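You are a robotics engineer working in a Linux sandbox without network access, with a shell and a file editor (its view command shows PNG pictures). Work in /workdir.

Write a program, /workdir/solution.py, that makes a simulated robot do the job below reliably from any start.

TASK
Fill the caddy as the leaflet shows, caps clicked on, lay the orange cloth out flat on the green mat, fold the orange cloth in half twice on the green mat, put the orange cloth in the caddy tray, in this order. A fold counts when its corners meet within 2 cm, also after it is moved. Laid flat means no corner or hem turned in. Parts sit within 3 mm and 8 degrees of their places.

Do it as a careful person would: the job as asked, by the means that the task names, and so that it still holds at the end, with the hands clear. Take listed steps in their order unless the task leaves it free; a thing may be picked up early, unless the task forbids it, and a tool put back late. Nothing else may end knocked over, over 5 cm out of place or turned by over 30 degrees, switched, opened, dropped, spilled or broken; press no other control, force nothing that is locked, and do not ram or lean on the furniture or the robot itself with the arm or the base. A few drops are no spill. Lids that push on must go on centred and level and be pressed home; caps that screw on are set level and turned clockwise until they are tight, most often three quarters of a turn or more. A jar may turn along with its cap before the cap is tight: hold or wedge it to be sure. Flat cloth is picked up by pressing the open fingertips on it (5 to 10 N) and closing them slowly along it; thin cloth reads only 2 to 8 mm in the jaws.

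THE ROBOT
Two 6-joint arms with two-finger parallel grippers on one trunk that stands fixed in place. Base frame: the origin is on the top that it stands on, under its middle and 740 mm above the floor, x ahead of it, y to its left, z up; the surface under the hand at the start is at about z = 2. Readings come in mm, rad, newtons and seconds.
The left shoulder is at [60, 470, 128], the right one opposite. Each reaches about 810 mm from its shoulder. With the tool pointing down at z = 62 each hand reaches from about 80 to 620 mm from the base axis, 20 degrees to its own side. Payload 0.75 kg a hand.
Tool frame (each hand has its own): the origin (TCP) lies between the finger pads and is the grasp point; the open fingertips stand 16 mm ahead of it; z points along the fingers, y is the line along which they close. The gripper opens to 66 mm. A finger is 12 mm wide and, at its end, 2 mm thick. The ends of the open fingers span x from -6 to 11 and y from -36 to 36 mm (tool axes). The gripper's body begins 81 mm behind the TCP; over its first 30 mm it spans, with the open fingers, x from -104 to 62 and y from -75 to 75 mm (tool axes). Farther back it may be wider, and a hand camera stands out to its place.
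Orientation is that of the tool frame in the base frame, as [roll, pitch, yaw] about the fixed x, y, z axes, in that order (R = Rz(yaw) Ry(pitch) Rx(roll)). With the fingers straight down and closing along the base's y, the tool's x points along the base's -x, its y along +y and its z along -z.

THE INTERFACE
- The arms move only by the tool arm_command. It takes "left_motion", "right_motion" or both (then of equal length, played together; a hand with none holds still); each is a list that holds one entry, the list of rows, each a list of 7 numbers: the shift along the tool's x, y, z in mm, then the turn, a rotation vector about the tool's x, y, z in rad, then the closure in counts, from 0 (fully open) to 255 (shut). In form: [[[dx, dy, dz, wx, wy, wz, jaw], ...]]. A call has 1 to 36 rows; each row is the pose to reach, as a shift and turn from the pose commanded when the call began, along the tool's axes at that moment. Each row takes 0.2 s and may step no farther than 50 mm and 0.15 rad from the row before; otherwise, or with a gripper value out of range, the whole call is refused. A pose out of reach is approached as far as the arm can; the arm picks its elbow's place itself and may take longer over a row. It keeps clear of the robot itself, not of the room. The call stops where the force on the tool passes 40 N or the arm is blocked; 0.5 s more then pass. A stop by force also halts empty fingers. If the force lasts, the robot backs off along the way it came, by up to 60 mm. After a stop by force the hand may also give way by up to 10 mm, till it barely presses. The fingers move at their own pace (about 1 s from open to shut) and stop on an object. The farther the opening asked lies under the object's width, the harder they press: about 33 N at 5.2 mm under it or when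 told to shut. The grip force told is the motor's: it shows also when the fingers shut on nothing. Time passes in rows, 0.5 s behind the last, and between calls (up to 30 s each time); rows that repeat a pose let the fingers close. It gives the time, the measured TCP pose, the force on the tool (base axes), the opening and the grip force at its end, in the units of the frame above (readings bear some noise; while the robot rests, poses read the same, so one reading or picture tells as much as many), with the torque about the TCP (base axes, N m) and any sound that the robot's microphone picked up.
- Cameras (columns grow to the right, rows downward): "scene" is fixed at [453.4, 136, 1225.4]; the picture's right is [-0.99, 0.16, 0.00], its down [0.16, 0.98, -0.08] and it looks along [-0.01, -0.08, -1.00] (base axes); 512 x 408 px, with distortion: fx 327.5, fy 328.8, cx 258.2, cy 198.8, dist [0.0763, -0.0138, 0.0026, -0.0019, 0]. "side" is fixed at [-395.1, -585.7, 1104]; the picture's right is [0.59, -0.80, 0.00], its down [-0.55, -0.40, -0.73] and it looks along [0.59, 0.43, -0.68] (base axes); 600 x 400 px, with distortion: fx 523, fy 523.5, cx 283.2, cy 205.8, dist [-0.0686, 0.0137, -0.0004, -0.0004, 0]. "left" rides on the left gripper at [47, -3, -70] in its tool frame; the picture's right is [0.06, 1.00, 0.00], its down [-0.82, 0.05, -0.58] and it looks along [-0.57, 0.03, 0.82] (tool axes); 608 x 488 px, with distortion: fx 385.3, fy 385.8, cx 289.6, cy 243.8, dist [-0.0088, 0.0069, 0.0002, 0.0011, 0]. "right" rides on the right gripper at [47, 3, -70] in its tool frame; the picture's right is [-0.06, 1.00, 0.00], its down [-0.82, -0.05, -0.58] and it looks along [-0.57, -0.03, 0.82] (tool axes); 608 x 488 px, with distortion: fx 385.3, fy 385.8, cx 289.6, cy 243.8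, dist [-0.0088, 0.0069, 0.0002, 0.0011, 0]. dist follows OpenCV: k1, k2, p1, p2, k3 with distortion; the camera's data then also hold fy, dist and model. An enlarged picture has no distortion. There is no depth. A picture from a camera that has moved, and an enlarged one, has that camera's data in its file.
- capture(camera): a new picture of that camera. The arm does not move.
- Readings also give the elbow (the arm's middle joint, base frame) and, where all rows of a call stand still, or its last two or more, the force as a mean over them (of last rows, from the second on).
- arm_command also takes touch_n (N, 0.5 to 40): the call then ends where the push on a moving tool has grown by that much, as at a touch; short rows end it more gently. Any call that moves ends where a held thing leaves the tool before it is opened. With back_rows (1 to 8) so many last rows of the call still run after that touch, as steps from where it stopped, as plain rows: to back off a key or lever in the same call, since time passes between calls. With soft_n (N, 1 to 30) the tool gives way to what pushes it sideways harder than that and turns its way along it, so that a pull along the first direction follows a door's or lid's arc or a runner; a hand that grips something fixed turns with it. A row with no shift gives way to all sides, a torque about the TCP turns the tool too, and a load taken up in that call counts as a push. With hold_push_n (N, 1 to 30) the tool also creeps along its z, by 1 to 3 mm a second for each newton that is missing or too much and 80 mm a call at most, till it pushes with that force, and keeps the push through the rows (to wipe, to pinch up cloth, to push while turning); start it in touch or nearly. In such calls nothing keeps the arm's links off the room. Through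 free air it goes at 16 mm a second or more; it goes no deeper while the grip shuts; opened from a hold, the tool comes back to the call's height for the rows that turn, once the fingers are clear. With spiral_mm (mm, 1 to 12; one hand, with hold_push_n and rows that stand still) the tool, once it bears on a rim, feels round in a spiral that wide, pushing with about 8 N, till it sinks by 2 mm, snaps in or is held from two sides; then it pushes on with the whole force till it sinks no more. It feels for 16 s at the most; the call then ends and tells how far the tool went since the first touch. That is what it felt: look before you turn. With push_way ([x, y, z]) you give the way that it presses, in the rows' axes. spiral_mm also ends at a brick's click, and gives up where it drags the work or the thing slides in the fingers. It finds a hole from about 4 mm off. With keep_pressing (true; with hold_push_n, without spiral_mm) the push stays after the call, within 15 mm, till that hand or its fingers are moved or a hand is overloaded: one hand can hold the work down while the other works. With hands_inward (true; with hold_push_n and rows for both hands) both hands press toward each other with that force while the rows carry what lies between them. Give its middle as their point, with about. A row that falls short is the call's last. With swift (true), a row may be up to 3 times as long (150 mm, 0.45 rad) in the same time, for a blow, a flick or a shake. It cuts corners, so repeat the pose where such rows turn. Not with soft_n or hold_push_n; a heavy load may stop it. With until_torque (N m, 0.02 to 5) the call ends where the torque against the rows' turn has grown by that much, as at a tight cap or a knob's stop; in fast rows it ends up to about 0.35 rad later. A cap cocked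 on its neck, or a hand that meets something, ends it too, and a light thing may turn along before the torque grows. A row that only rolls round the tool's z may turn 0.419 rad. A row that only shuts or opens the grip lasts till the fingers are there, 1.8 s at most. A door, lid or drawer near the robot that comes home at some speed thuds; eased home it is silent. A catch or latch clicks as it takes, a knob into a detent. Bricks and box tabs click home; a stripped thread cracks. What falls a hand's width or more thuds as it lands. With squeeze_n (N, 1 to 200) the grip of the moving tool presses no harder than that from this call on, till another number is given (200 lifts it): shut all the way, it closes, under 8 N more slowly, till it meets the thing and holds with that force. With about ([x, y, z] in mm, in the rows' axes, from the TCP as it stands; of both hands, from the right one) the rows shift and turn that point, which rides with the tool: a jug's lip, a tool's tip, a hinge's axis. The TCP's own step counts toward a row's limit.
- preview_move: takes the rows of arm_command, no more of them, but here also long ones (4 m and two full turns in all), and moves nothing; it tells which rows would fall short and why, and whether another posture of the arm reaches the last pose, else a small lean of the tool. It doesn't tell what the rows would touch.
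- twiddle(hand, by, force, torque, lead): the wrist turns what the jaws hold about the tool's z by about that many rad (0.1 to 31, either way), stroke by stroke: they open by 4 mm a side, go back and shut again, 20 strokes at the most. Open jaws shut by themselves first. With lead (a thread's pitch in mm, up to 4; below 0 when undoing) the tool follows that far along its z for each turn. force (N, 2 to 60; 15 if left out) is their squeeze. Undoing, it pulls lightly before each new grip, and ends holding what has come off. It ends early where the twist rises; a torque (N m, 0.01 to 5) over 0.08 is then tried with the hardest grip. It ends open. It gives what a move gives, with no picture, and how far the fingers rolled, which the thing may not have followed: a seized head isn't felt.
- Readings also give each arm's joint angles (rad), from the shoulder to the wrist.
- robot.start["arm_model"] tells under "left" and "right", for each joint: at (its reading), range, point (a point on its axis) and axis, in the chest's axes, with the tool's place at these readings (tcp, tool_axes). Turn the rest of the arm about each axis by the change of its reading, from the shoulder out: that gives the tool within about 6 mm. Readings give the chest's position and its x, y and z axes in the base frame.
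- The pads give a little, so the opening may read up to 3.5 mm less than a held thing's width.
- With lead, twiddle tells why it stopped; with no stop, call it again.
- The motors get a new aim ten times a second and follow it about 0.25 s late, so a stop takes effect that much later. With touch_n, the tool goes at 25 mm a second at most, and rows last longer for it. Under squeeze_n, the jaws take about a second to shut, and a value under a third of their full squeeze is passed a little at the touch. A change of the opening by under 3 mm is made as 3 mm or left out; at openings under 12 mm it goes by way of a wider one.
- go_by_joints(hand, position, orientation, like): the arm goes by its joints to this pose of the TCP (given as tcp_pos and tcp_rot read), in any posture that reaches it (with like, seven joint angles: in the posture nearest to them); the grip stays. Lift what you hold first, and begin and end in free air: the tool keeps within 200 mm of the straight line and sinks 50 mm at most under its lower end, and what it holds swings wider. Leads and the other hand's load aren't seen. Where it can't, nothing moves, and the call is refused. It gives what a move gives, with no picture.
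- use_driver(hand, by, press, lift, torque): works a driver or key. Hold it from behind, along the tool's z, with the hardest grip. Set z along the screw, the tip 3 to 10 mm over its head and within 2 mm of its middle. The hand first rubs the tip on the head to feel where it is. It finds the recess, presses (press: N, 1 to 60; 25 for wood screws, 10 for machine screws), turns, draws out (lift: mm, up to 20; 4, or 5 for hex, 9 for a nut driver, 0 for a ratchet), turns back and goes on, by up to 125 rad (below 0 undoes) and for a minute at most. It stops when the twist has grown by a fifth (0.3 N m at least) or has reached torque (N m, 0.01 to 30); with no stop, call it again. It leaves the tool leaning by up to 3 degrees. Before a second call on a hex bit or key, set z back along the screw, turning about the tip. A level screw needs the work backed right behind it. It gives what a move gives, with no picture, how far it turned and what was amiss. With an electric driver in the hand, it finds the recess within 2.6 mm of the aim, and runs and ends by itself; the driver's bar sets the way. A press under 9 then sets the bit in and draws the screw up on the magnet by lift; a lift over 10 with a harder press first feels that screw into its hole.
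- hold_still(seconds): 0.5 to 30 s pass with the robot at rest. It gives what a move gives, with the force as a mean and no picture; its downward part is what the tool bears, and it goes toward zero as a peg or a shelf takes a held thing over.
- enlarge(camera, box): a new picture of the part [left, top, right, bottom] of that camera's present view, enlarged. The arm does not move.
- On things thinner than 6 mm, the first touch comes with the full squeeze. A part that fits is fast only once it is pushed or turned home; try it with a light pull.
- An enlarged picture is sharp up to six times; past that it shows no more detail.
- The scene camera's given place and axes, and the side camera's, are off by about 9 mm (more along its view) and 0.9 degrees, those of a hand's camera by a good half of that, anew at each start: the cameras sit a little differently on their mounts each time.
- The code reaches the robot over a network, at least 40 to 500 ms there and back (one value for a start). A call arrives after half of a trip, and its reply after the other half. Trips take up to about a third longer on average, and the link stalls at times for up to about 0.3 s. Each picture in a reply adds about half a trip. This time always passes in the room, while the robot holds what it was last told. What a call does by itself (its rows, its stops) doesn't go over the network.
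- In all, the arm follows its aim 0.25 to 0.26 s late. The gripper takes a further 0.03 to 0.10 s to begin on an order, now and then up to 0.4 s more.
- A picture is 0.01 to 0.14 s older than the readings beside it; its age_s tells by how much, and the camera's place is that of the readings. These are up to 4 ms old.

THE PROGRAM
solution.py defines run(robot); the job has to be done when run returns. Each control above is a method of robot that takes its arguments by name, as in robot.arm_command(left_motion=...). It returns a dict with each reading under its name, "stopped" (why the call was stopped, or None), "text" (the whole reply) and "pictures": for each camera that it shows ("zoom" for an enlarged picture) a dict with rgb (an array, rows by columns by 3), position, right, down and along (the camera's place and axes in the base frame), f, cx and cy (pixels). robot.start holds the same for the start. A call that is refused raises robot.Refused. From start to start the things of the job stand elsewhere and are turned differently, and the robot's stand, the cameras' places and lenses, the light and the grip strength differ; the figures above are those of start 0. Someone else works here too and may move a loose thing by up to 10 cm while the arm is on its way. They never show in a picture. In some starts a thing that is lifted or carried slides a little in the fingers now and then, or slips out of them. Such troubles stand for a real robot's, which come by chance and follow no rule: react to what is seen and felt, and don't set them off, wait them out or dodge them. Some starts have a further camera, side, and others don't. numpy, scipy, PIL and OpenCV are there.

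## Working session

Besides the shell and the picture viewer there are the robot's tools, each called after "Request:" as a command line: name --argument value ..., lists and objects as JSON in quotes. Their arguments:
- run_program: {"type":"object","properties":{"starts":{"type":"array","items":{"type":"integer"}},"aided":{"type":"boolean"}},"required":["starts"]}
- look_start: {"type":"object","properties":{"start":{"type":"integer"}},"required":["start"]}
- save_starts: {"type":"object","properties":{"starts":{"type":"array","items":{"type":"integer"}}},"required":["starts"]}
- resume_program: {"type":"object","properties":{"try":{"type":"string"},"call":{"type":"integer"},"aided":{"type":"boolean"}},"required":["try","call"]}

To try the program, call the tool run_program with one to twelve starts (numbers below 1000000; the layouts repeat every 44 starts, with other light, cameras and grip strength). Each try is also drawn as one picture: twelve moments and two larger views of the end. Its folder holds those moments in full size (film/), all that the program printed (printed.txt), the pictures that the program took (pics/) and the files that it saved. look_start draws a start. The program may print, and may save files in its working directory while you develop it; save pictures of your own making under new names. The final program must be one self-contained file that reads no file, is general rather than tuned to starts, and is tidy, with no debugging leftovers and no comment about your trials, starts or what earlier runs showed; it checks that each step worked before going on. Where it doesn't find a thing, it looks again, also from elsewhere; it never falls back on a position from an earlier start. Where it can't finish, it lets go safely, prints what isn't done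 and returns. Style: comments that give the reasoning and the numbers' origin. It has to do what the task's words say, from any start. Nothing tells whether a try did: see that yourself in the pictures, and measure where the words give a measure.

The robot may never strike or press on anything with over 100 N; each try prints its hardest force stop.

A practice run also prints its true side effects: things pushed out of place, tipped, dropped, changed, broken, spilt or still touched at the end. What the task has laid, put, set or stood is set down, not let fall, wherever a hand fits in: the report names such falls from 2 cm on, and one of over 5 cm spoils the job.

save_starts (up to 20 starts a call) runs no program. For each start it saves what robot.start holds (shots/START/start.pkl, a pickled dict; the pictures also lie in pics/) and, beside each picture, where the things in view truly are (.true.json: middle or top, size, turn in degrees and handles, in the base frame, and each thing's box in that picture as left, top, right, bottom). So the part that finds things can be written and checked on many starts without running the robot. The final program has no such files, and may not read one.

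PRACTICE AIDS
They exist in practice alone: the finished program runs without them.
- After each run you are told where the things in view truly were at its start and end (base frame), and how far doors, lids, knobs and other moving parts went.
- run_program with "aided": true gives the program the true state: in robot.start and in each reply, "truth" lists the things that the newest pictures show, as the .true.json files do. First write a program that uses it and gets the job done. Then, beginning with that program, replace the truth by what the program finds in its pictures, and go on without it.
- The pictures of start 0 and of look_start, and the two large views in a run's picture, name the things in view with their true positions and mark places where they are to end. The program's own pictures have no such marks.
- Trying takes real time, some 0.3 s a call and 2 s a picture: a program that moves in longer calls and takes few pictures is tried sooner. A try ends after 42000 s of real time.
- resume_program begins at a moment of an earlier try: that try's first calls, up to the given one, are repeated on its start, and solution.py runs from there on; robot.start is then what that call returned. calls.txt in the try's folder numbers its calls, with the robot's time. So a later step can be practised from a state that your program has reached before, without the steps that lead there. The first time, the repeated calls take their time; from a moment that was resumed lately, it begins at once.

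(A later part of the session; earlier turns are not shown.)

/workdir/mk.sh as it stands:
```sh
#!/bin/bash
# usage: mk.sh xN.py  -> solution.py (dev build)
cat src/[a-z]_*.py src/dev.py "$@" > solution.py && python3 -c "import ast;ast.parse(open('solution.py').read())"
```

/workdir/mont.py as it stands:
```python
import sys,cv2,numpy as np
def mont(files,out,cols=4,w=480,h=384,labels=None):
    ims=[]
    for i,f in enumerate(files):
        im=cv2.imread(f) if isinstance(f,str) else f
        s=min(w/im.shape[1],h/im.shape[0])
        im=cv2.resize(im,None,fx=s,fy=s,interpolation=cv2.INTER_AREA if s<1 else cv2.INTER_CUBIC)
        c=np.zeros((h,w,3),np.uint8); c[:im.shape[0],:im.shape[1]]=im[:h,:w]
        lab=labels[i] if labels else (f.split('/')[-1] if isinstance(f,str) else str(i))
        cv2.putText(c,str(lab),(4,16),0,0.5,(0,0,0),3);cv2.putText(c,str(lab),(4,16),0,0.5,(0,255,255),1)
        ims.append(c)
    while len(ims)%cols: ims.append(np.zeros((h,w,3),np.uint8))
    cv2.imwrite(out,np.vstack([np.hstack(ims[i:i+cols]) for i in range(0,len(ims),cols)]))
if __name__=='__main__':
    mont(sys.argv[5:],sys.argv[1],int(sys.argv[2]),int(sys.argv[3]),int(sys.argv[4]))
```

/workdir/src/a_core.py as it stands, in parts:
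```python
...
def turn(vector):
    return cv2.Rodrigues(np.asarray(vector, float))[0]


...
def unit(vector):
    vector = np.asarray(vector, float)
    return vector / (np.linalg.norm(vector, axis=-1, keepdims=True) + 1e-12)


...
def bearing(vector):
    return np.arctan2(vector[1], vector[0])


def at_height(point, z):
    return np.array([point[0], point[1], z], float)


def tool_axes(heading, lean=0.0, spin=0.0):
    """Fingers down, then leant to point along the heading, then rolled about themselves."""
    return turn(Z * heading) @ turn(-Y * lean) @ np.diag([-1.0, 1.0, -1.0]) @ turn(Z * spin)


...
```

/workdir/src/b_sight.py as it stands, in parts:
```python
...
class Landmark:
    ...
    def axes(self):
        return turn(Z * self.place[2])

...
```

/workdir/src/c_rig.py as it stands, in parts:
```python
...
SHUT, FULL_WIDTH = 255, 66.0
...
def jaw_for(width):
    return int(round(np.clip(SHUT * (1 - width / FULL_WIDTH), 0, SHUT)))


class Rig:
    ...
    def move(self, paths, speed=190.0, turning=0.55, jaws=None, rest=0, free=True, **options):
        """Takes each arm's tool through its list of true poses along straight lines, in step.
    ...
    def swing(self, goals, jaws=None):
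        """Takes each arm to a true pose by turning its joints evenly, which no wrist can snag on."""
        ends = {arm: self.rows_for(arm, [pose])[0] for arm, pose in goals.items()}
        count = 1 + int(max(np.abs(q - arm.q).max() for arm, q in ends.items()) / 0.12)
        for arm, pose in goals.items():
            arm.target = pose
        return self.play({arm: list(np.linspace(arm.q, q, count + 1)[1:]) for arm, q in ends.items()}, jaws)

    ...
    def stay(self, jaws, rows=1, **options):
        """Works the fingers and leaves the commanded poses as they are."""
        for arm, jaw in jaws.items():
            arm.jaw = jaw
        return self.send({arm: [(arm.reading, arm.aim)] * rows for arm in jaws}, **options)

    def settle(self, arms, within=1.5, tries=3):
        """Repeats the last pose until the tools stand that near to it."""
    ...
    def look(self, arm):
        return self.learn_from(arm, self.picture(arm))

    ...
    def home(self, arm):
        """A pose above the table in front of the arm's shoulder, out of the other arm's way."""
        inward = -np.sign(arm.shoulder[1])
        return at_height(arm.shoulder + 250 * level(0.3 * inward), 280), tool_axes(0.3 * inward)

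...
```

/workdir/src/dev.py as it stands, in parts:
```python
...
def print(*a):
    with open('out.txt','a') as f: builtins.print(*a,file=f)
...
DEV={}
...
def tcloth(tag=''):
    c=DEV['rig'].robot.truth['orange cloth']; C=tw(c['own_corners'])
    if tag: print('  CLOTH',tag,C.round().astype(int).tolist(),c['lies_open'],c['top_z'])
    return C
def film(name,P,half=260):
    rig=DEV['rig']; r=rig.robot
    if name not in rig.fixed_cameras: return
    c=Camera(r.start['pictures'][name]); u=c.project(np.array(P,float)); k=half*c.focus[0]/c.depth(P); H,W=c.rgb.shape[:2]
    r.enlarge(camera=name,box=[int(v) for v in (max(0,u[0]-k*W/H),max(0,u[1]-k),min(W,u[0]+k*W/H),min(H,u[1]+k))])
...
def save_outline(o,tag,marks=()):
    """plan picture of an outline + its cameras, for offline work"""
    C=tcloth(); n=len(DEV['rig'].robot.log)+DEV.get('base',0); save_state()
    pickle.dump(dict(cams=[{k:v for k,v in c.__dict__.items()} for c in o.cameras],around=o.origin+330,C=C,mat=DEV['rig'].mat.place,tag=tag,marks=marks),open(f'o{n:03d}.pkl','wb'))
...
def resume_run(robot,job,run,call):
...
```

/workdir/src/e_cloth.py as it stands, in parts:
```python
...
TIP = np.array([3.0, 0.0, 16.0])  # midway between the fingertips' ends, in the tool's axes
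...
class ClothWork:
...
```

View /workdir/v/a.png

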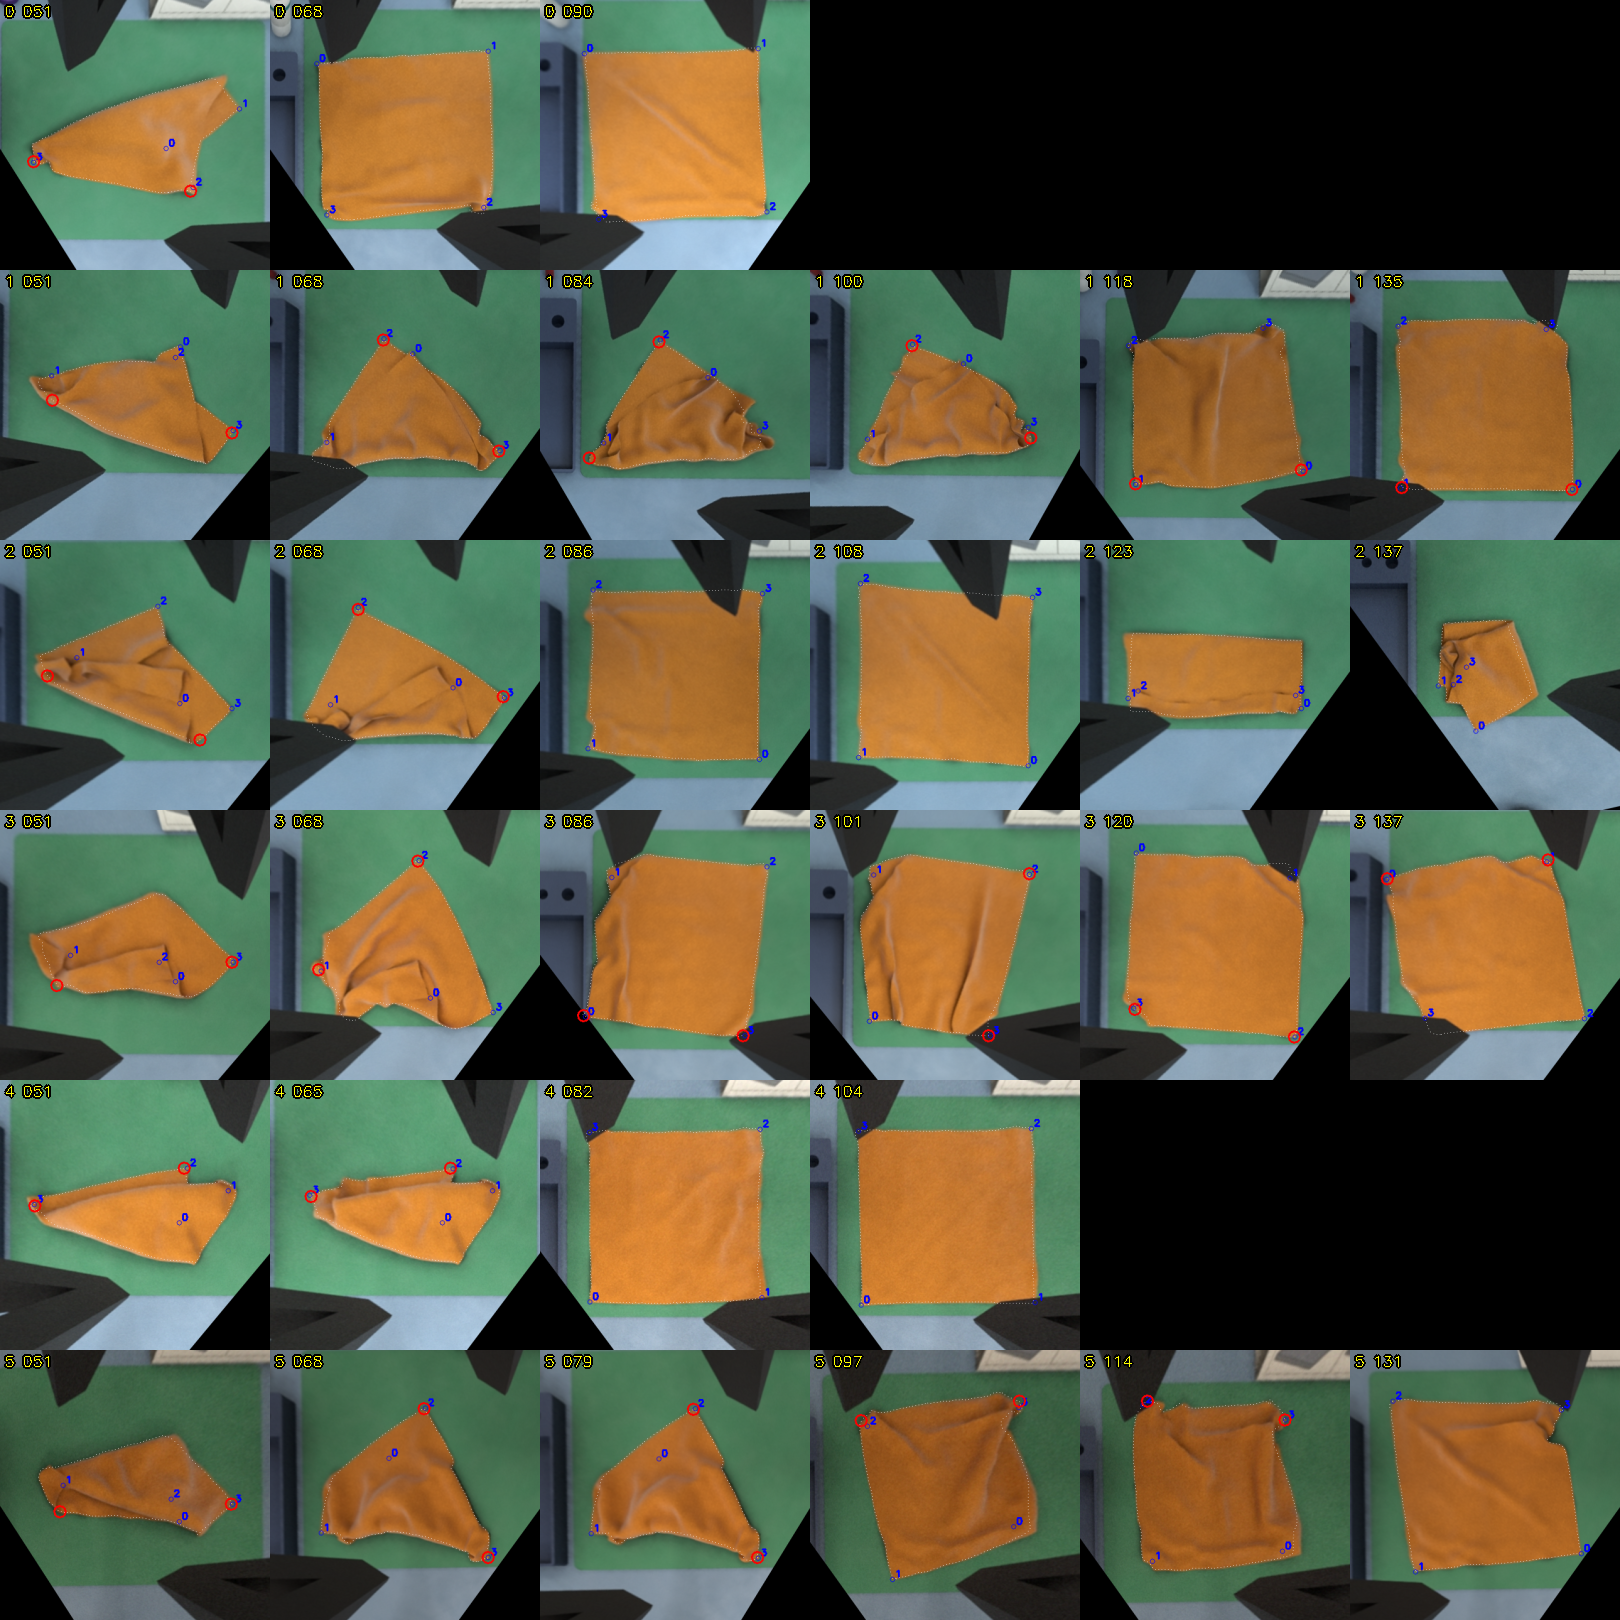

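```bash
cd /workdir; tail -32 runs/013_start0/out.txt | grep -v '^  File\|^    [a-z]' | cut -c1-230; tail -26 runs/013_start4/out.txt | grep -v '^  File\|^    [a-z]'| cut -c1-230; for s in 0 1 2 3 4 5; do echo; echo -n "$s: "; grep "jaw=255" runs/013_start$s/out.txt | grep "n=6" | sed -E 's/.* ([lr]) n=6.*p=\[([^]]*)\].*wd=([0-9.]+).*/\1:\3/' | tr '\n' ' '; done
```

```text
  CLOTH smooth2 area 71796 [[456, 169, 3], [464, -108, 3], [204, -122, 4], [192, 146, 5]] 0.96 15.0
VARIANT 0.7 0 10
  #91 t=145.6 w=840 l n=12 jaw=0 p=[447.6 141.6 127.2] err=[-2.4 -1.5 -1.8] F=[-0.6, 0.7, 1.8] wd=65.6 
  #91 t=145.6 w=840 r n=12 jaw=0 p=[457.1 -83.8 129.7] err=[1.6 0.7 0.6] F=[-8.9, -8.8, -2.2] wd=65.9 
  refine [0. 2. 0.]
  refine [-2. -2.  0.]
  #94 t=147.2 w=847 l n=2 jaw=116 p=[447.7 143.8  63.8] err=[-2.3 -1.3 -0.2] F=[-0.1, -0.7, 3.0] wd=35.5 
  #94 t=147.2 w=847 r n=2 jaw=116 p=[452.1 -88.7  60.8] err=[-1.9 -2.8 -3.2] F=[0.7, 0.3, 1.8] wd=35.8 
  #95 t=148.3 w=851 l n=2 jaw=116 p=[450.8 145.6  24.9] err=[0.8 0.5 0.9] F=[-0.1, -1.7, 1.0] wd=35.5 
  #95 t=148.3 w=851 r n=2 jaw=116 p=[453.7 -87.5  22.2] err=[-0.3 -1.6 -1.8] F=[1.2, -0.3, 2.7] wd=35.8 
  #96 t=149.6 w=863 l n=3 jaw=116 p=[451.8 144.7  20.3] err=[ 1.8 -0.4 -3.7] F=[-0.9, 0.1, 9.0] wd=35.7 {'hold_push_n': 6}
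  #96 t=149.6 w=863 r n=3 jaw=116 p=[454.2 -86.9  19.7] err=[ 0.2 -1.  -4.3] F=[-3.5, -3.5, 7.2] wd=35.8 {'hold_push_n': 6}
  #97 t=151.4 w=887 l n=6 jaw=255 p=[456.3 130.3  20. ] err= F=[-6.9, 8.0, 8.4] wd=0.0 {'hold_push_n': 6}
  #97 t=151.4 w=887 r n=6 jaw=255 p=[459.2 -70.7  19.5] err= F=[-7.5, -11.3, 8.5] wd=1.6 {'hold_push_n': 6}
  CLOTH shut [[460, 162, 3], [465, -85, 3], [210, -126, 3], [192, 146, 4]] 0.94 15.0
Traceback (most recent call last):
<run_path>.Setback: the pinch missed the cloth

  #108 t=199.3 w=1077 l n=3 jaw=116 p=[493.9 119.2  60.8] err=[ 0.9  5.2 -3.2] F=[0.4, -0.7, 1.9] wd=35.9 
  #108 t=199.3 w=1077 r n=3 jaw=116 p=[ 491.9 -119.3   60.9] err=[-3.1 -2.3 -3.1] F=[-8.9, -6.9, -0.1] wd=35.9 
  #109 t=200.6 w=1084 l n=2 jaw=116 p=[494.5 117.1  22.5] err=[ 1.5  3.1 -1.5] F=[0.8, -1.4, 2.6] wd=35.9 
  #109 t=200.6 w=1084 r n=2 jaw=116 p=[ 487.7 -123.5   20.9] err=[-7.3 -6.5 -3.1] F=[0.7, 0.1, 14.5] wd=35.3 
  #110 t=202.1 w=1103 l n=3 jaw=116 p=[494.6 117.   20.5] err=[ 1.6  3.  -3.5] F=[2.7, -1.4, 12.9] wd=35.7 {'hold_push_n': 6}
  #110 t=202.1 w=1103 r n=3 jaw=116 p=[ 487.  -124.    20.4] err=[-8.  -7.1 -3.6] F=[-3.8, -3.8, 5.4] wd=35.7 {'hold_push_n': 6}
  #111 t=204.1 w=1132 l n=6 jaw=255 p=[497.4  99.4  19.8] err= F=[-8.9, 10.0, 7.4] wd=0.0 {'hold_push_n': 6}
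  #111 t=204.1 w=1132 r n=6 jaw=255 p=[ 489.9 -106.5   20.7] err= F=[-8.4, -9.4, 8.9] wd=5.1 {'hold_push_n': 6}
  CLOTH shut [[223, 130, 4], [236, -148, 4], [498, -110, 14], [500, 129, 7]] 0.95 16.0
Traceback (most recent call last):
<run_path>.Setback: the pinch missed the cloth


0: r:1.8 l:2.6 r:1.8 l:0.0 r:1.6 
1: r:1.8 l:7.2 r:1.8 l:0.0 r:2.0 l:0.0 r:1.9 l:4.9 r:2.0 l:1.8 r:1.7 l:1.7 r:1.8 l:4.3 r:1.8 
2: r:4.0 l:3.4 r:2.8 l:2.0 r:2.3 l:1.7 r:8.9 r:1.7 
3: r:1.9 l:6.7 r:1.9 l:2.2 r:1.6 l:0.0 r:2.2 l:1.3 r:1.9 l:1.6 r:1.9 l:1.6 r:1.9 l:1.9 r:1.9 
4: r:1.7 l:2.3 r:0.0 l:1.7 r:6.5 l:0.0 r:5.1 
5: r:3.6 l:1.3 r:1.7 l:5.0 r:3.0 l:2.3 r:2.3 l:4.0 r:3.3 l:1.7 r:2.0 r:2.0 
```

```bash
cd /workdir; sed -n '/VARIANT/,$p' runs/013_start2/out.txt | cut -c1-200 | grep -v sight; ls runs/013_start2/pics/*.png | tail -14; ls runs/013_start5/pics/*.png | tail -14
```

```text
VARIANT 0 0 10
  #109 t=191.5 w=1247 l n=14 jaw=0 p=[496.3 110.8 129.5] err=[-2.4 -2.   0.3] F=[-7.5, 7.2, -0.9] wd=66.0 
  #109 t=191.5 w=1247 r n=14 jaw=0 p=[ 484.9 -120.8  128.5] err=[ 2.  -2.5 -0.5] F=[-9.5, -6.3, -2.0] wd=65.8 
  refine [ 0. -2.  0.]
  refine [ 0. -2.  0.]
  #112 t=193.8 w=1255 l n=2 jaw=116 p=[496.6 111.6  63.7] err=[-3.3  1.8 -0.3] F=[-10.0, 9.4, -1.4] wd=36.0 
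  #112 t=193.8 w=1255 r n=2 jaw=116 p=[ 481.5 -124.4   60.4] err=[-1.5 -4.2 -3.6] F=[1.3, 1.0, 2.0] wd=35.8 
  #113 t=194.9 w=1260 l n=2 jaw=116 p=[499.2 109.4  22.6] err=[-0.8 -0.3 -1.4] F=[2.2, -0.1, 1.2] wd=36.0 
  #113 t=194.9 w=1260 r n=2 jaw=116 p=[ 483.2 -122.7   23. ] err=[ 0.2 -2.5 -1. ] F=[1.5, 0.7, 3.4] wd=35.8 
  #114 t=196.4 w=1276 l n=3 jaw=116 p=[499.2 108.5  19.5] err=[-0.8 -1.3 -4.5] F=[1.8, -0.4, 10.8] wd=36.4 {'hold_push_n': 6}
  #114 t=196.4 w=1276 r n=3 jaw=116 p=[ 483.6 -122.5   20.4] err=[ 0.6 -2.3 -3.6] F=[2.9, 1.3, 12.4] wd=35.6 {'hold_push_n': 6}
  #115 t=198.4 w=1304 l n=6 jaw=255 p=[504.1  94.4  19.2] err= F=[-9.2, 11.2, 8.1] wd=1.7 {'hold_push_n': 6}
  #115 t=198.4 w=1304 r n=6 jaw=255 p=[ 489.9 -107.1   21.3] err= F=[-8.2, -9.5, 8.6] wd=8.9 {'hold_push_n': 6}
  CLOTH shut [[229, -139, 3], [246, 139, 3], [508, 94, 2], [491, -123, 2]] 0.9 16.0
  #116 t=203.2 w=1376 l n=20 jaw=255 p=[242.4  88.2  21.4] err=[-2.2 -4.6 -7.6] F=[1.2, -1.7, 2.1] wd=1.7 
  #116 t=203.2 w=1376 r n=20 jaw=255 p=[242.4 -97.5  26.1] err=[ 4.   0.7 -2.9] F=[1.7, -1.1, 6.3] wd=2.0 
  CLOTH over [[228, -138, 3], [244, 138, 3], [247, 90, 4], [248, -112, 9]] 0.44 23.0
  #119 t=206.2 w=1431 l n=6 jaw=104 p=[239.  100.6  20. ] err=[-5.6  7.8 -9. ] F=[2.6, -7.8, 4.9] wd=38.5 
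  #119 t=206.2 w=1431 r n=6 jaw=104 p=[ 235.8 -110.8   21.7] err=[ -2.5 -12.6  -7.3] F=[2.7, 7.2, 4.9] wd=38.9 
  CLOTH open [[228, -139, 2], [244, 139, 2], [254, 124, 5], [241, -138, 3]] 0.44 18.0
  #120 t=207.8 w=1455 l n=4 jaw=104 p=[240.  107.5 128.8] err=[ -6.   -3.3 -10.2] F=[0.5, -0.6, -2.4] wd=38.9 
  #120 t=207.8 w=1455 r n=4 jaw=104 p=[ 235.  -111.9  136.2] err=[-2.   4.3 -2.8] F=[-0.4, 0.6, -3.6] wd=39.1 
  #121 t=210.8 w=1463 l n=10 jaw=0 p=[249.9 150.9 346.1] err=[0.6 2.4 3.1] F=[-0.9, 0.3, -4.1] wd=65.9 
  #121 t=210.8 w=1463 r n=10 jaw=0 p=[ 249.9 -150.5  344.5] err=[ 0.6 -1.8  1.5] F=[0.1, -0.9, -3.1] wd=66.0 
  CLOTH fold1 [[228, -138, 3], [244, 138, 3], [256, 122, 7], [249, -129, 7]] 0.45 17.0
  #124 t=214.6 w=1476 l n=7 jaw=0 p=[304.5 396.5 284.8] err=[5.7 0.4 4.8] F=[3.9, -1.5, 3.3] wd=65.9 
  #124 t=214.6 w=1476 r n=7 jaw=0 p=[ 280.3 -127.2  126.5] err=[-1.7 -2.2 -2.5] F=[0.6, 0.6, 2.0] wd=66.0 
  refine [-2. -2.  0.]
  #126 t=216.3 w=1482 r n=2 jaw=116 p=[ 281.1 -129.1   62. ] err=[ 1.1 -2.1 -2. ] F=[0.2, 0.8, 2.0] wd=36.0 
  #127 t=217.5 w=1487 r n=2 jaw=116 p=[ 280.9 -128.5   22.8] err=[ 0.9 -1.5 -1.2] F=[0.5, 1.7, 2.4] wd=36.0 
  #128 t=218.9 w=1508 r n=3 jaw=116 p=[ 280.8 -128.7   20.6] err=[ 0.8 -1.7 -3.4] F=[-1.6, -2.0, 12.0] wd=35.8 {'hold_push_n': 6}
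  #129 t=220.9 w=1540 r n=6 jaw=255 p=[ 269.1 -129.2   21.2] err= F=[6.4, 4.3, 7.0] wd=1.7 {'hold_push_n': 6}
  CLOTH shut [[227, -139, 3], [244, 137, 3], [254, 112, 7], [260, -128, 9]] 0.41 30.0
  #130 t=225.6 w=1606 r n=19 jaw=255 p=[265.9 116.5  30.7] err=[ 0.3 -2.4 -2.5] F=[-5.7, -11.1, 1.0] wd=1.7 
  CLOTH over [[159, 53, 2], [243, 137, 3], [242, 118, 5], [262, 97, 23]] 0.27 30.0
  #133 t=228.5 w=1654 r n=6 jaw=104 p=[281.1 118.1  29.4] err=[15.6 -0.9 -3.8] F=[-6.7, -13.2, -0.4] wd=38.8 
  CLOTH open [[179, 83, 1], [243, 137, 3], [250, 114, 10], [276, 96, 28]] 0.25 33.0
  #134 t=230.3 w=1674 r n=4 jaw=104 p=[285.7 113.5 131.7] err=[ 4.4 -3.4 -7.1] F=[6.3, 13.9, 1.2] wd=38.8 
  #135 t=233.3 w=1683 l n=11 jaw=0 p=[253.  149.5 342.8] err=[ 3.6  0.9 -0.2] F=[-4.0, 6.9, -6.5] wd=65.9 
  #135 t=233.3 w=1683 r n=11 jaw=0 p=[ 244.3 -144.   348.5] err=[-5.   4.7  5.6] F=[3.9, 6.7, 5.2] wd=65.8 
  CLOTH fold2 [[172, 77, 2], [243, 137, 3], [245, 113, 11], [274, 92, 30]] 0.26 34.0
runs/013_start2/pics/122_right.png
runs/013_start2/pics/132_left.png
runs/013_start2/pics/133_right.png
runs/013_start2/pics/135_left.png
runs/013_start2/pics/136_right.png
runs/013_start2/pics/143_zoom.png
runs/013_start2/pics/144_zoom.png
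runs/013_start2/pics/149_left.png
runs/013_start2/pics/150_right.png
runs/013_start2/pics/152_right.png
runs/013_start2/pics/159_zoom.png
runs/013_start2/pics/160_zoom.png
runs/013_start2/pics/165_left.png
runs/013_start2/pics/166_right.png
runs/013_start5/pics/171_right.png
runs/013_start5/pics/180_left.png
runs/013_start5/pics/181_right.png
runs/013_start5/pics/183_left.png
runs/013_start5/pics/184_right.png
runs/013_start5/pics/191_zoom.png
runs/013_start5/pics/192_zoom.png
runs/013_start5/pics/196_left.png
runs/013_start5/pics/197_right.png
runs/013_start5/pics/199_right.png
runs/013_start5/pics/206_zoom.png
runs/013_start5/pics/207_zoom.png
runs/013_start5/pics/211_left.png
runs/013_start5/pics/212_right.png
```

```bash
cd /workdir; python3 mont.py v/a.png 4 400 300 runs/013_start2/pics/{143_zoom,144_zoom,149_left,152_right,159_zoom,160_zoom,165_left,166_right}.png
```

```text
(no output)
```

View /workdir/v/a.png

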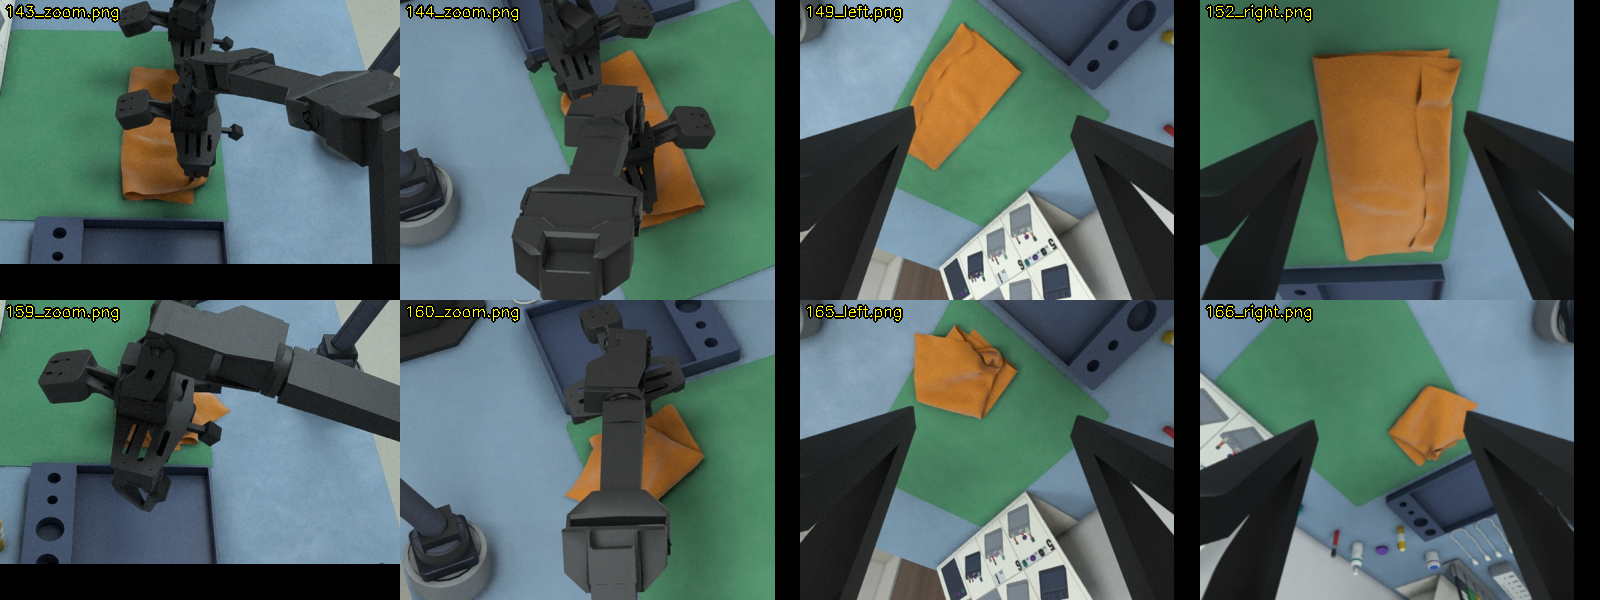

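```bash
cd /workdir
sed -n '102,106p' runs/013_start4/calls.txt; head -3 runs/013_start4/calls.txt; ls runs/013_start4/s*.pkl
cat > x5.py <<'E'
import os
def square_of(o,w):
    """corners: far-left, far-right, near-right, near-left"""
    return [o.rim[np.argmax(o.rim@w.mat.axes@d)] for d in ([1,1,0],[1,-1,0],[-1,-1,0],[-1,1,0])]
def P(tip,axes): return (np.array(tip,float)-axes@TIP,axes)
def grab(rig,spots,width,force,tag):
    """spots: arm->(tip,axes); symmetric pinch"""
    rig.swing({**{a:rig.home(a) for a in rig.arms},**{a:P(t-110*ax[:,2],ax) for a,(t,ax) in spots.items()}})
    rig.move({a:[P(t-35*ax[:,2],ax)] for a,(t,ax) in spots.items()},jaws={a:jaw_for(width) for a in spots})
    rig.settle(list(spots),1.5,2)
    rig.move({a:[P(t-5*ax[:,2],ax)] for a,(t,ax) in spots.items()},speed=100,free=False)
    return shut(rig,list(spots),force,tag)
def shut(rig,arms,force,tag):
    rig.stay({a:a.jaw for a in arms},rows=3,hold_push_n=force)
    rig.stay({a:SHUT for a in arms},rows=7,gradually=True,hold_push_n=force)
    tcloth(tag+' shut %s'%[a.width for a in arms])
def midfold(rig,w,spots,lead,end,tilt,tag,drop=137):
    mid=np.mean([t for t,_ in spots.values()],0); start=end-(drop+25)*lead
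    path={a:[P(t+Z*40,ax),P(t+(start-mid)*0.3+Z*(drop+5),ax),P(t+start-mid+Z*(drop+30),ax)] for a,(t,ax) in spots.items()}
    rig.move(path,speed=120,rest=2,free=False); tcloth(tag+' hang'); film('side',start+Z*60,220)
    R=lambda s:turn(np.cross(Z,lead)*tilt*s)
    path={a:[P(t+end-mid-b*lead+Z*h,R(s)@ax) for b,h,s in((drop*.75,drop*.68,.3),(35,25,.9),(0,8,1))] for a,(t,ax) in spots.items()}
    rig.move(path,speed=100,free=False); tcloth(tag+' laid')
    rig.stay({a:jaw_for(14) for a in spots},rows=3)
    rig.move({a:[P(t+end-mid+25*lead+Z*30,R(1)@ax),P(t+end-mid+40*lead+Z*110,ax)] for a,(t,ax) in spots.items()},speed=100,free=False)
    o=w.look(w.spot); tcloth(tag+' done'); save_outline(o,tag); return o
def job(rig):
    w=ClothWork(rig); L,R=rig.arms; st=DEV['st']
    o=w.look(w.spot); FL,FR,NR,NL=square_of(o,w); M1,M2=(FL+NL)/2,(FR+NR)/2; v=unit(M1-M2); a=bearing(v)
    spots={L:(M1-11*v,tool_axes(a-np.pi,.2)),R:(M2+11*v,tool_axes(a,.2))}
    grab(rig,spots,{4:30,2:24,0:36}[st],7,'f1')
    o=midfold(rig,w,spots,np.cross(Z,v),at_height((225,w.spot[1]),3),0.6,'f1')
    FL,FR,NR,NL=square_of(o,w); m=(FL+FR+NL+NR)/4; u=unit(FL+FR-NL-NR); a=bearing(u)
    spots={L:(m+Z,tool_axes(a,0))}
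    grab(rig,spots,{4:40,2:66,0:40}[st],{4:10,2:10,0:18}[st],'f2')
    o=midfold(rig,w,spots,np.cross(Z,u),at_height((m[0],w.spot[1]+70),4),0.6,'f2')
def run(robot):
    st=DEV['st']=int(os.getcwd().split('start')[-1].split('_')[0].split('/')[0]) if 'start' in os.getcwd() else None
    print(os.getcwd(),list(robot.start))
    if st is None:
        C=np.array([t for t in robot.start['truth'] if t['name']=='orange cloth'][0]['own_corners']); st=DEV['st']=0 if C[0,0]>400 else 4 if C[0,1]>0 else 2
    resume_run(robot,job,f'013_start{st}',{4:104,2:108,0:90}[st])
E
./mk.sh x5.py; cat smoke.py | head -60
```

```text
102 191.5 s arm_command
103 191.9 s capture
104 192.7 s capture
105 196.6 s arm_command
106 196.9 s capture
1 0.9 s arm_command
2 2.0 s go_by_joints
3 3.1 s go_by_joints
runs/013_start4/s038.pkl
runs/013_start4/s051.pkl
runs/013_start4/s065.pkl
runs/013_start4/s082.pkl
runs/013_start4/s104.pkl
# smoke.py RUN N : runs solution.py against N replayed calls of RUN, then an ideal kinematic mock
import sys,os,pickle,glob,json,copy,cv2,numpy as np
from scipy.spatial.transform import Rotation as Rot
run,N=os.path.abspath(sys.argv[1]),int(sys.argv[2])
G={}; exec(compile(open('/workdir/solution.py').read(),'solution.py','exec'),G)
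def pic(f):
    d=json.load(open(f[:-4]+'.json')); d['rgb']=cv2.imread(f)[...,::-1].copy(); return d
class Mock:
    class Refused(Exception): pass
    def __init__(s):
        st=int(run.split('start')[1])%44; s.start=pickle.load(open(f'/workdir/shots/{st}/start.pkl','rb')); s.log=pickle.load(open(run+'/log.pkl','rb')); s.n=0
        s.start['truth']=json.load(open(f'/workdir/shots/{st}/pics/000_scene.true.json')); s.start['truth']=s.start['truth']['things'] if isinstance(s.start['truth'],dict) else s.start['truth']
        s.files=[f for f in sorted(glob.glob(run+'/pics/*.png')) if not os.path.basename(f).startswith('000_')]; s.last=s.start; s.pics=dict(s.start['pictures']); s.arm={h:G['Arm'](h,s.start) for h in('left','right')}; s.cmd=None
    def replay(s,k):
        s.n+=1
        if s.n>min(N,len(s.log)): return None
        l=dict(s.log[s.n-1])
        if l['call']!=k: print('replay diverged at',s.n,k,l['call']); s.n=10**6; return None
        if k in('capture','enlarge'):
            p=pic(s.files.pop(0)); c=l['kw']['camera']; l['pictures']={c if k=='capture' else 'zoom':p}
            if k=='capture': s.pics[c]=p
        else: s.last=l
        return l
    def capture(s,camera):
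        r=s.replay('capture')
        if r: return r
        p=dict(s.pics[camera])
        if camera in s.arm:
            a=s.arm[camera]; a.read(s.last); P,R=a.reading; M=R@a.mount[1]; p.update(position=P+R@a.mount[0],right=M[:,0],down=M[:,1],along=M[:,2])
            rig=G['DEV']['rig']; A=getattr(rig,camera)
            if rig.mat is not None and os.environ.get('CLOTH'):
                cx,cy,ang,hx,hy=map(float,os.environ['CLOTH'].split(',')); c=A.lens.placed(*A.eye(A.truly(a.q))); W=c.on_plane(np.indices((608,488)).T.astype(float),2)
                im=np.zeros((488,608,3),np.uint8); im[:]=(130,160,190); im[np.all(np.abs(rig.mat.own(W)[...,:2])<(175,210),-1)]=(70,140,90)
                K=G['Landmark']((cx,cy,ang)); im[np.all(np.abs(K.own(W)[...,:2])<(hx,hy),-1)]=(200,120,40); p['rgb']=im
                t=rig.robot.truth['orange cloth']; C=K.world([[hx,hy,3],[hx,-hy,3],[-hx,-hy,3],[-hx,hy,3]]); t['lies_open']=float(os.environ.get('OPEN',.5)); t['own_corners']=rig.mat.own(C)+[374,rig.robot.my,0]
        return {'pictures':{camera:p},'stopped':None,'text':''}
    def enlarge(s,camera,box):
        r=s.replay('enlarge')
        if r: return r
        assert box[2]>box[0] and box[3]>box[1],box
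        return {'pictures':{'zoom':s.capture(camera)['pictures'][camera]},'stopped':None,'text':''}
    def go_by_joints(s,**kw):
        if s.n<min(N,len(s.log)) and s.log[s.n]['call']=='go_by_joints': return s.replay('go_by_joints')
        return dict(s.last,stopped=None)
    def hold_still(s,seconds): return s.replay('hold_still') or s.last
    def arm_command(s,**kw):
        for h in s.arm:
            if h+'_motion' in kw:
                m=np.array(kw[h+'_motion'][0]); d=np.diff(np.r_[np.zeros((1,7)),m],axis=0)
                assert len(m)<=36 and np.linalg.norm(d[:,:3],axis=1).max()<=50 and np.linalg.norm(d[:,3:6],axis=1).max()<=.15,('row limit',len(m),np.linalg.norm(d[:,:3],axis=1).max(),np.linalg.norm(d[:,3:6],axis=1).max())
        r=s.replay('arm_command')
        if r: return r
        r=dict(s.last); r.pop('truth',None); r.update(stopped=None,text='',time_s=round(r['time_s']+.5+.2*len(m),1))
        for h,a in s.arm.items():
            if h+'_motion' in kw:
                A=getattr(G['DEV']['rig'],h); m=kw[h+'_motion'][0][-1]; q=A.goal; P,R=a.forward(q)
                r[h+'_tcp_pos']=P; r[h+'_tcp_rot']=Rot.from_matrix(R).as_euler('xyz'); r[h+'_joint angles']=np.insert(q*a.signs,2,0); r[h+'_width']=max(2,round(66*(1-m[6]/255),1))
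        s.last=r; return r
os.makedirs('/tmp/smoke',exist_ok=True); os.chdir('/tmp/smoke'); open('out.txt','w')
G['run'](Mock())
```

Request:
resume_program --try "013_start4" --call 104 --aided true

```text
start 4: the program ran to its end; ended at 240 s after 24 calls; force stops 0; side effects: ck cloth is still touched; picture: runs/014_start4/film.png
truly, at the start (base frame, mm): screen spray middle [591.0, 235.0, 45.0], turned 178.0 degrees; putty pot middle [669.0, 275.0, 22.0], turned -3.0 degrees; red dust brush middle [560.0, 317.0, 39.0], turned -81.0 degrees; yellow swab tube middle [461.0, 411.0, 35.0], turned 150.0 degrees; teal spray cap middle [656.0, -19.0, 13.0], turned -50.0 degrees; purple pot cap middle [680.0, 442.0, 5.0], turned -62.0 degrees; black tube cap middle [689.0, 157.0, 7.0], turned 75.0 degrees; orange cloth middle [283.0, -396.0, 15.0], its own corners [[262.0, -416.0, 1.0], [351.0, -465.0, 1.0], [293.0, -464.0, 33.0], [276.0, -298.0, 1.0]], 21% lying open; green mat top [374.0, -40.0, 2.0], turned -90.0 degrees; caddy tray top [306.0, 280.0, 4.0], turned -90.0 degrees; yellow mended phone middle [467.0, 755.0, 77.0], turned -90.0 degrees; green mended phone middle [467.0, 675.0, 77.0], turned -90.0 degrees; test charger middle [345.0, 795.0, 19.0], turned -90.0 degrees; blue mended phone middle [467.0, 835.0, 77.0], turned -90.0 degrees; black mended phone middle [467.0, 595.0, 77.0], turned -90.0 degrees; charging lead plug middle [324.0, 602.0, 4.0], turned 0.0 degrees
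truly, at the end (base frame, mm): screen spray middle [591.0, 235.0, 45.0], turned 178.0 degrees; putty pot middle [669.0, 275.0, 22.0], turned -3.0 degrees; red dust brush middle [560.0, 317.0, 39.0], turned -81.0 degrees; yellow swab tube middle [461.0, 411.0, 35.0], turned 150.0 degrees; teal spray cap middle [656.0, -19.0, 13.0], turned -50.0 degrees; purple pot cap middle [680.0, 442.0, 5.0], turned -62.0 degrees; black tube cap middle [689.0, 157.0, 7.0], turned 75.0 degrees; orange cloth middle [282.0, 2.0, 6.0], its own corners [[337.0, 143.0, 3.0], [348.0, -134.0, 3.0], [351.0, -115.0, 7.0], [341.0, 121.0, 5.0]], 47% lying open; green mat top [374.0, -40.0, 2.0], turned -90.0 degrees; caddy tray top [306.0, 280.0, 4.0], turned -90.0 degrees; care caddy middle [337.0, 280.0, 12.0], turned -90.0 degrees; caddy leaflet middle [646.0, -285.0, 133.0], turned -90.0 degrees
```

```bash
cd /workdir; d=$(ls -d runs/* | tail -1); echo $d; cut -c1-200 $d/out.txt | grep -v sight
```

```text
runs/014_start4
/workdir/runs/014_start4 ['stopped', 'text', 'time_s', 'left_tcp_pos', 'left_tcp_rot', 'left_wrist_force', 'left_torque', 'left_width', 'left_finger_force', 'left_joint angles', 'left_elbow', 'right_t
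  #1 t=193.0 w=3 l n=1 jaw=0 p=[252.7 151.8 346.9] err=[-4.5  4.8  3.9] F=[-1.9, 2.7, -3.4] wd=65.9 
  #1 t=193.0 w=3 r n=1 jaw=0 p=[ 258.2 -150.2  337.4] err=[ 1.  -3.3 -5.5] F=[2.2, 4.3, 4.6] wd=65.9 
  #4 t=197.4 w=17 l n=8 jaw=0 p=[361.3 148.8 124.6] err=[-0.6  2.7 -2.5] F=[0.3, -1.0, 2.6] wd=65.9 
  #4 t=197.4 w=17 r n=8 jaw=0 p=[ 375.8 -156.1  121.6] err=[-0.8 -6.5 -5.5] F=[0.3, 0.5, 3.1] wd=65.9 
  #5 t=198.7 w=21 l n=2 jaw=139 p=[365.3 135.8  51.7] err=[ 2.6  4.6 -1.9] F=[0.8, -0.5, 2.4] wd=30.0 
  #5 t=198.7 w=21 r n=2 jaw=139 p=[ 373.8 -139.8   50.7] err=[-2.  -5.1 -2.9] F=[0.3, 0.5, 2.9] wd=30.0 
  #6 t=199.9 w=25 l n=1 jaw=139 p=[361.7 132.7  50.4] err=[-1.   1.5 -3.2] F=[-3.2, 3.5, -0.9] wd=30.0 
  #6 t=199.9 w=25 r n=1 jaw=139 p=[ 374.2 -137.8   51.3] err=[-1.6 -3.1 -2.3] F=[-4.8, -4.4, 0.5] wd=30.0 
  #7 t=201.1 w=28 l n=1 jaw=139 p=[361.4 131.6  52.2] err=[-1.3  0.4 -1.3] F=[-2.8, 3.8, -1.3] wd=30.0 
  #7 t=201.1 w=28 r n=1 jaw=139 p=[ 376.6 -135.8   52.1] err=[ 0.8 -1.1 -1.5] F=[-4.6, -5.1, 0.5] wd=30.0 
  #8 t=202.4 w=34 l n=2 jaw=139 p=[364.  124.9  23.8] err=[ 1.  -0.3 -0.4] F=[0.8, -0.5, 1.7] wd=30.0 
  #8 t=202.4 w=34 r n=2 jaw=139 p=[ 375.9 -130.7   22.9] err=[ 0.4 -1.9 -1.3] F=[1.1, 1.3, 3.1] wd=30.0 
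  #9 t=203.9 w=48 l n=3 jaw=139 p=[364.4 123.2  21.4] err=[ 1.4 -2.  -2.8] F=[-2.6, 4.5, 11.3] wd=30.0 {'hold_push_n': 7}
  #9 t=203.9 w=48 r n=3 jaw=139 p=[ 376.4 -130.2   21.6] err=[ 0.9 -1.4 -2.6] F=[-2.7, -3.4, 12.0] wd=29.8 {'hold_push_n': 7}
  #10 t=211.4 w=125 l n=7 jaw=255 p=[363.1 120.4  21.7] err= F=[-1.4, 2.1, 8.5] wd=1.9 {'hold_push_n': 7}
  #10 t=211.4 w=125 r n=7 jaw=255 p=[ 375.9 -128.3   21.8] err= F=[-1.7, -2.4, 9.1] wd=2.1 {'hold_push_n': 7}
  CLOTH f1 shut [1.9, 2.1] [[240, 133, 5], [250, -145, 3], [497, -133, 3], [483, 141, 5]] 0.9 19.0
  #11 t=214.5 w=173 l n=11 jaw=255 p=[382.2 132.2 176.8] err=[ 1.6 -1.8 -9.5] F=[0.0, 0.5, -2.6] wd=1.9 
  #11 t=214.5 w=173 r n=11 jaw=255 p=[ 392.8 -116.4  184.1] err=[-0.2  1.6 -2.2] F=[-6.1, -5.2, -2.9] wd=2.1 
  CLOTH f1 hang [[379, 144, 34], [381, -130, 41], [397, -128, 41], [385, 145, 34]] 0.1 177.0
  #13 t=218.6 w=243 l n=13 jaw=255 p=[210.1 123.5  20.1] err=[ 0.5 -2.  -4.3] F=[1.1, -1.3, 3.5] wd=2.1 
  #13 t=218.6 w=243 r n=13 jaw=255 p=[ 222.8 -128.6   20.4] err=[ 0.7 -2.2 -4. ] F=[1.4, 2.1, 4.2] wd=2.1 
  CLOTH f1 laid [[346, 143, 3], [356, -135, 3], [356, -131, 3], [344, 143, 7]] 0.5 14.0
  #14 t=220.7 w=273 l n=3 jaw=201 p=[214.1 124.6  22.5] err=[ 4.5 -1.  -1.9] F=[3.1, -2.1, 8.0] wd=12.9 
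  #14 t=220.7 w=273 r n=3 jaw=201 p=[ 227.1 -128.2   23.8] err=[ 5.  -1.8 -0.6] F=[2.6, 0.1, 3.3] wd=13.5 
  #15 t=223.2 w=292 l n=8 jaw=201 p=[178.8 124.1 123.2] err=[-0.   0.  -6.1] F=[-0.3, -0.1, -3.4] wd=14.1 
  #15 t=223.2 w=292 r n=8 jaw=201 p=[ 190.2 -130.2  126.5] err=[-1.  -2.2 -2.8] F=[-2.4, -5.2, -1.5] wd=14.1 
  #16 t=226.1 w=300 l n=9 jaw=0 p=[253.1 148.3 338.4] err=[-4.1  1.4 -4.6] F=[-3.9, 6.0, -6.7] wd=65.9 
  #16 t=226.1 w=300 r n=9 jaw=0 p=[ 258.2 -149.2  340.4] err=[ 1.  -2.2 -2.6] F=[-3.3, -6.4, -5.5] wd=65.5 
  CLOTH f1 done [[346, 143, 3], [355, -135, 3], [356, -132, 4], [344, 141, 7]] 0.51 9.0
  #19 t=230.9 w=314 l n=10 jaw=0 p=[288.   -2.5 133.3] err=[ 1.5 -3.8  3.3] F=[-3.9, 9.5, -2.1] wd=65.9 
  #19 t=230.9 w=314 r n=10 jaw=0 p=[ 299.5 -394.8  281.7] err=[0.6 1.4 1.7] F=[4.1, 2.0, 3.5] wd=65.5 
  #20 t=232.3 w=318 l n=2 jaw=100 p=[288.3  -3.5  58.1] err=[ 1.8 -4.9  3.1] F=[-1.5, 2.3, 1.6] wd=40.1 
  #21 t=233.4 w=321 l n=1 jaw=100 p=[286.6   1.   55.6] err=[ 0.1 -0.4  0.6] F=[-0.2, 0.0, 1.5] wd=40.1 
  #22 t=234.7 w=324 l n=2 jaw=100 p=[286.5   0.9  26.1] err=[ 0.  -0.5  1.1] F=[0.9, -1.2, 1.7] wd=40.1 
  #23 t=236.2 w=335 l n=3 jaw=100 p=[286.6   0.7  19.7] err=[ 0.1 -0.7 -5.3] F=[0.7, -3.1, 13.1] wd=40.1 {'hold_push_n': 10}
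  #24 t=239.7 w=396 l n=7 jaw=255 p=[287.1   0.6  19.8] err= F=[-0.5, 2.2, 13.7] wd=1.5 {'hold_push_n': 10}
  CLOTH f2 shut [1.5] [[344, 142, 3], [355, -135, 3], [358, -116, 7], [348, 120, 5]] 0.47 29.0
Traceback (most recent call last):
  File "solution.py", line 1207, in resume_run
    try: job(rig)
         ~~~^^^^^
  File "solution.py", line 1245, in job
    o=midfold(rig,w,spots,np.cross(Z,u),at_height((m[0],w.spot[1]+70),4),0.6,'f2')
  File "solution.py", line 1229, in midfold
    rig.move(path,speed=120,rest=2,free=False); tcloth(tag+' hang'); film('side',start+Z*60,220)
    ~~~~~~~~^^^^^^^^^^^^^^^^^^^^^^^^^^^^^^^^^^
  File "solution.py", line 679, in move
    plans = {arm: self.rows_for(arm, poses[arm] + poses[arm][-1:] * rest) for arm in paths}
                  ~~~~~~~~~~~~~^^^^^^^^^^^^^^^^^^^^^^^^^^^^^^^^^^^^^^^^^^
  File "solution.py", line 661, in rows_for
    raise Setback("the %s hand cannot reach %s" % (arm.name, pose[0].round()))
<run_path>.Setback: the left hand cannot reach [291. -48. 170.]
```

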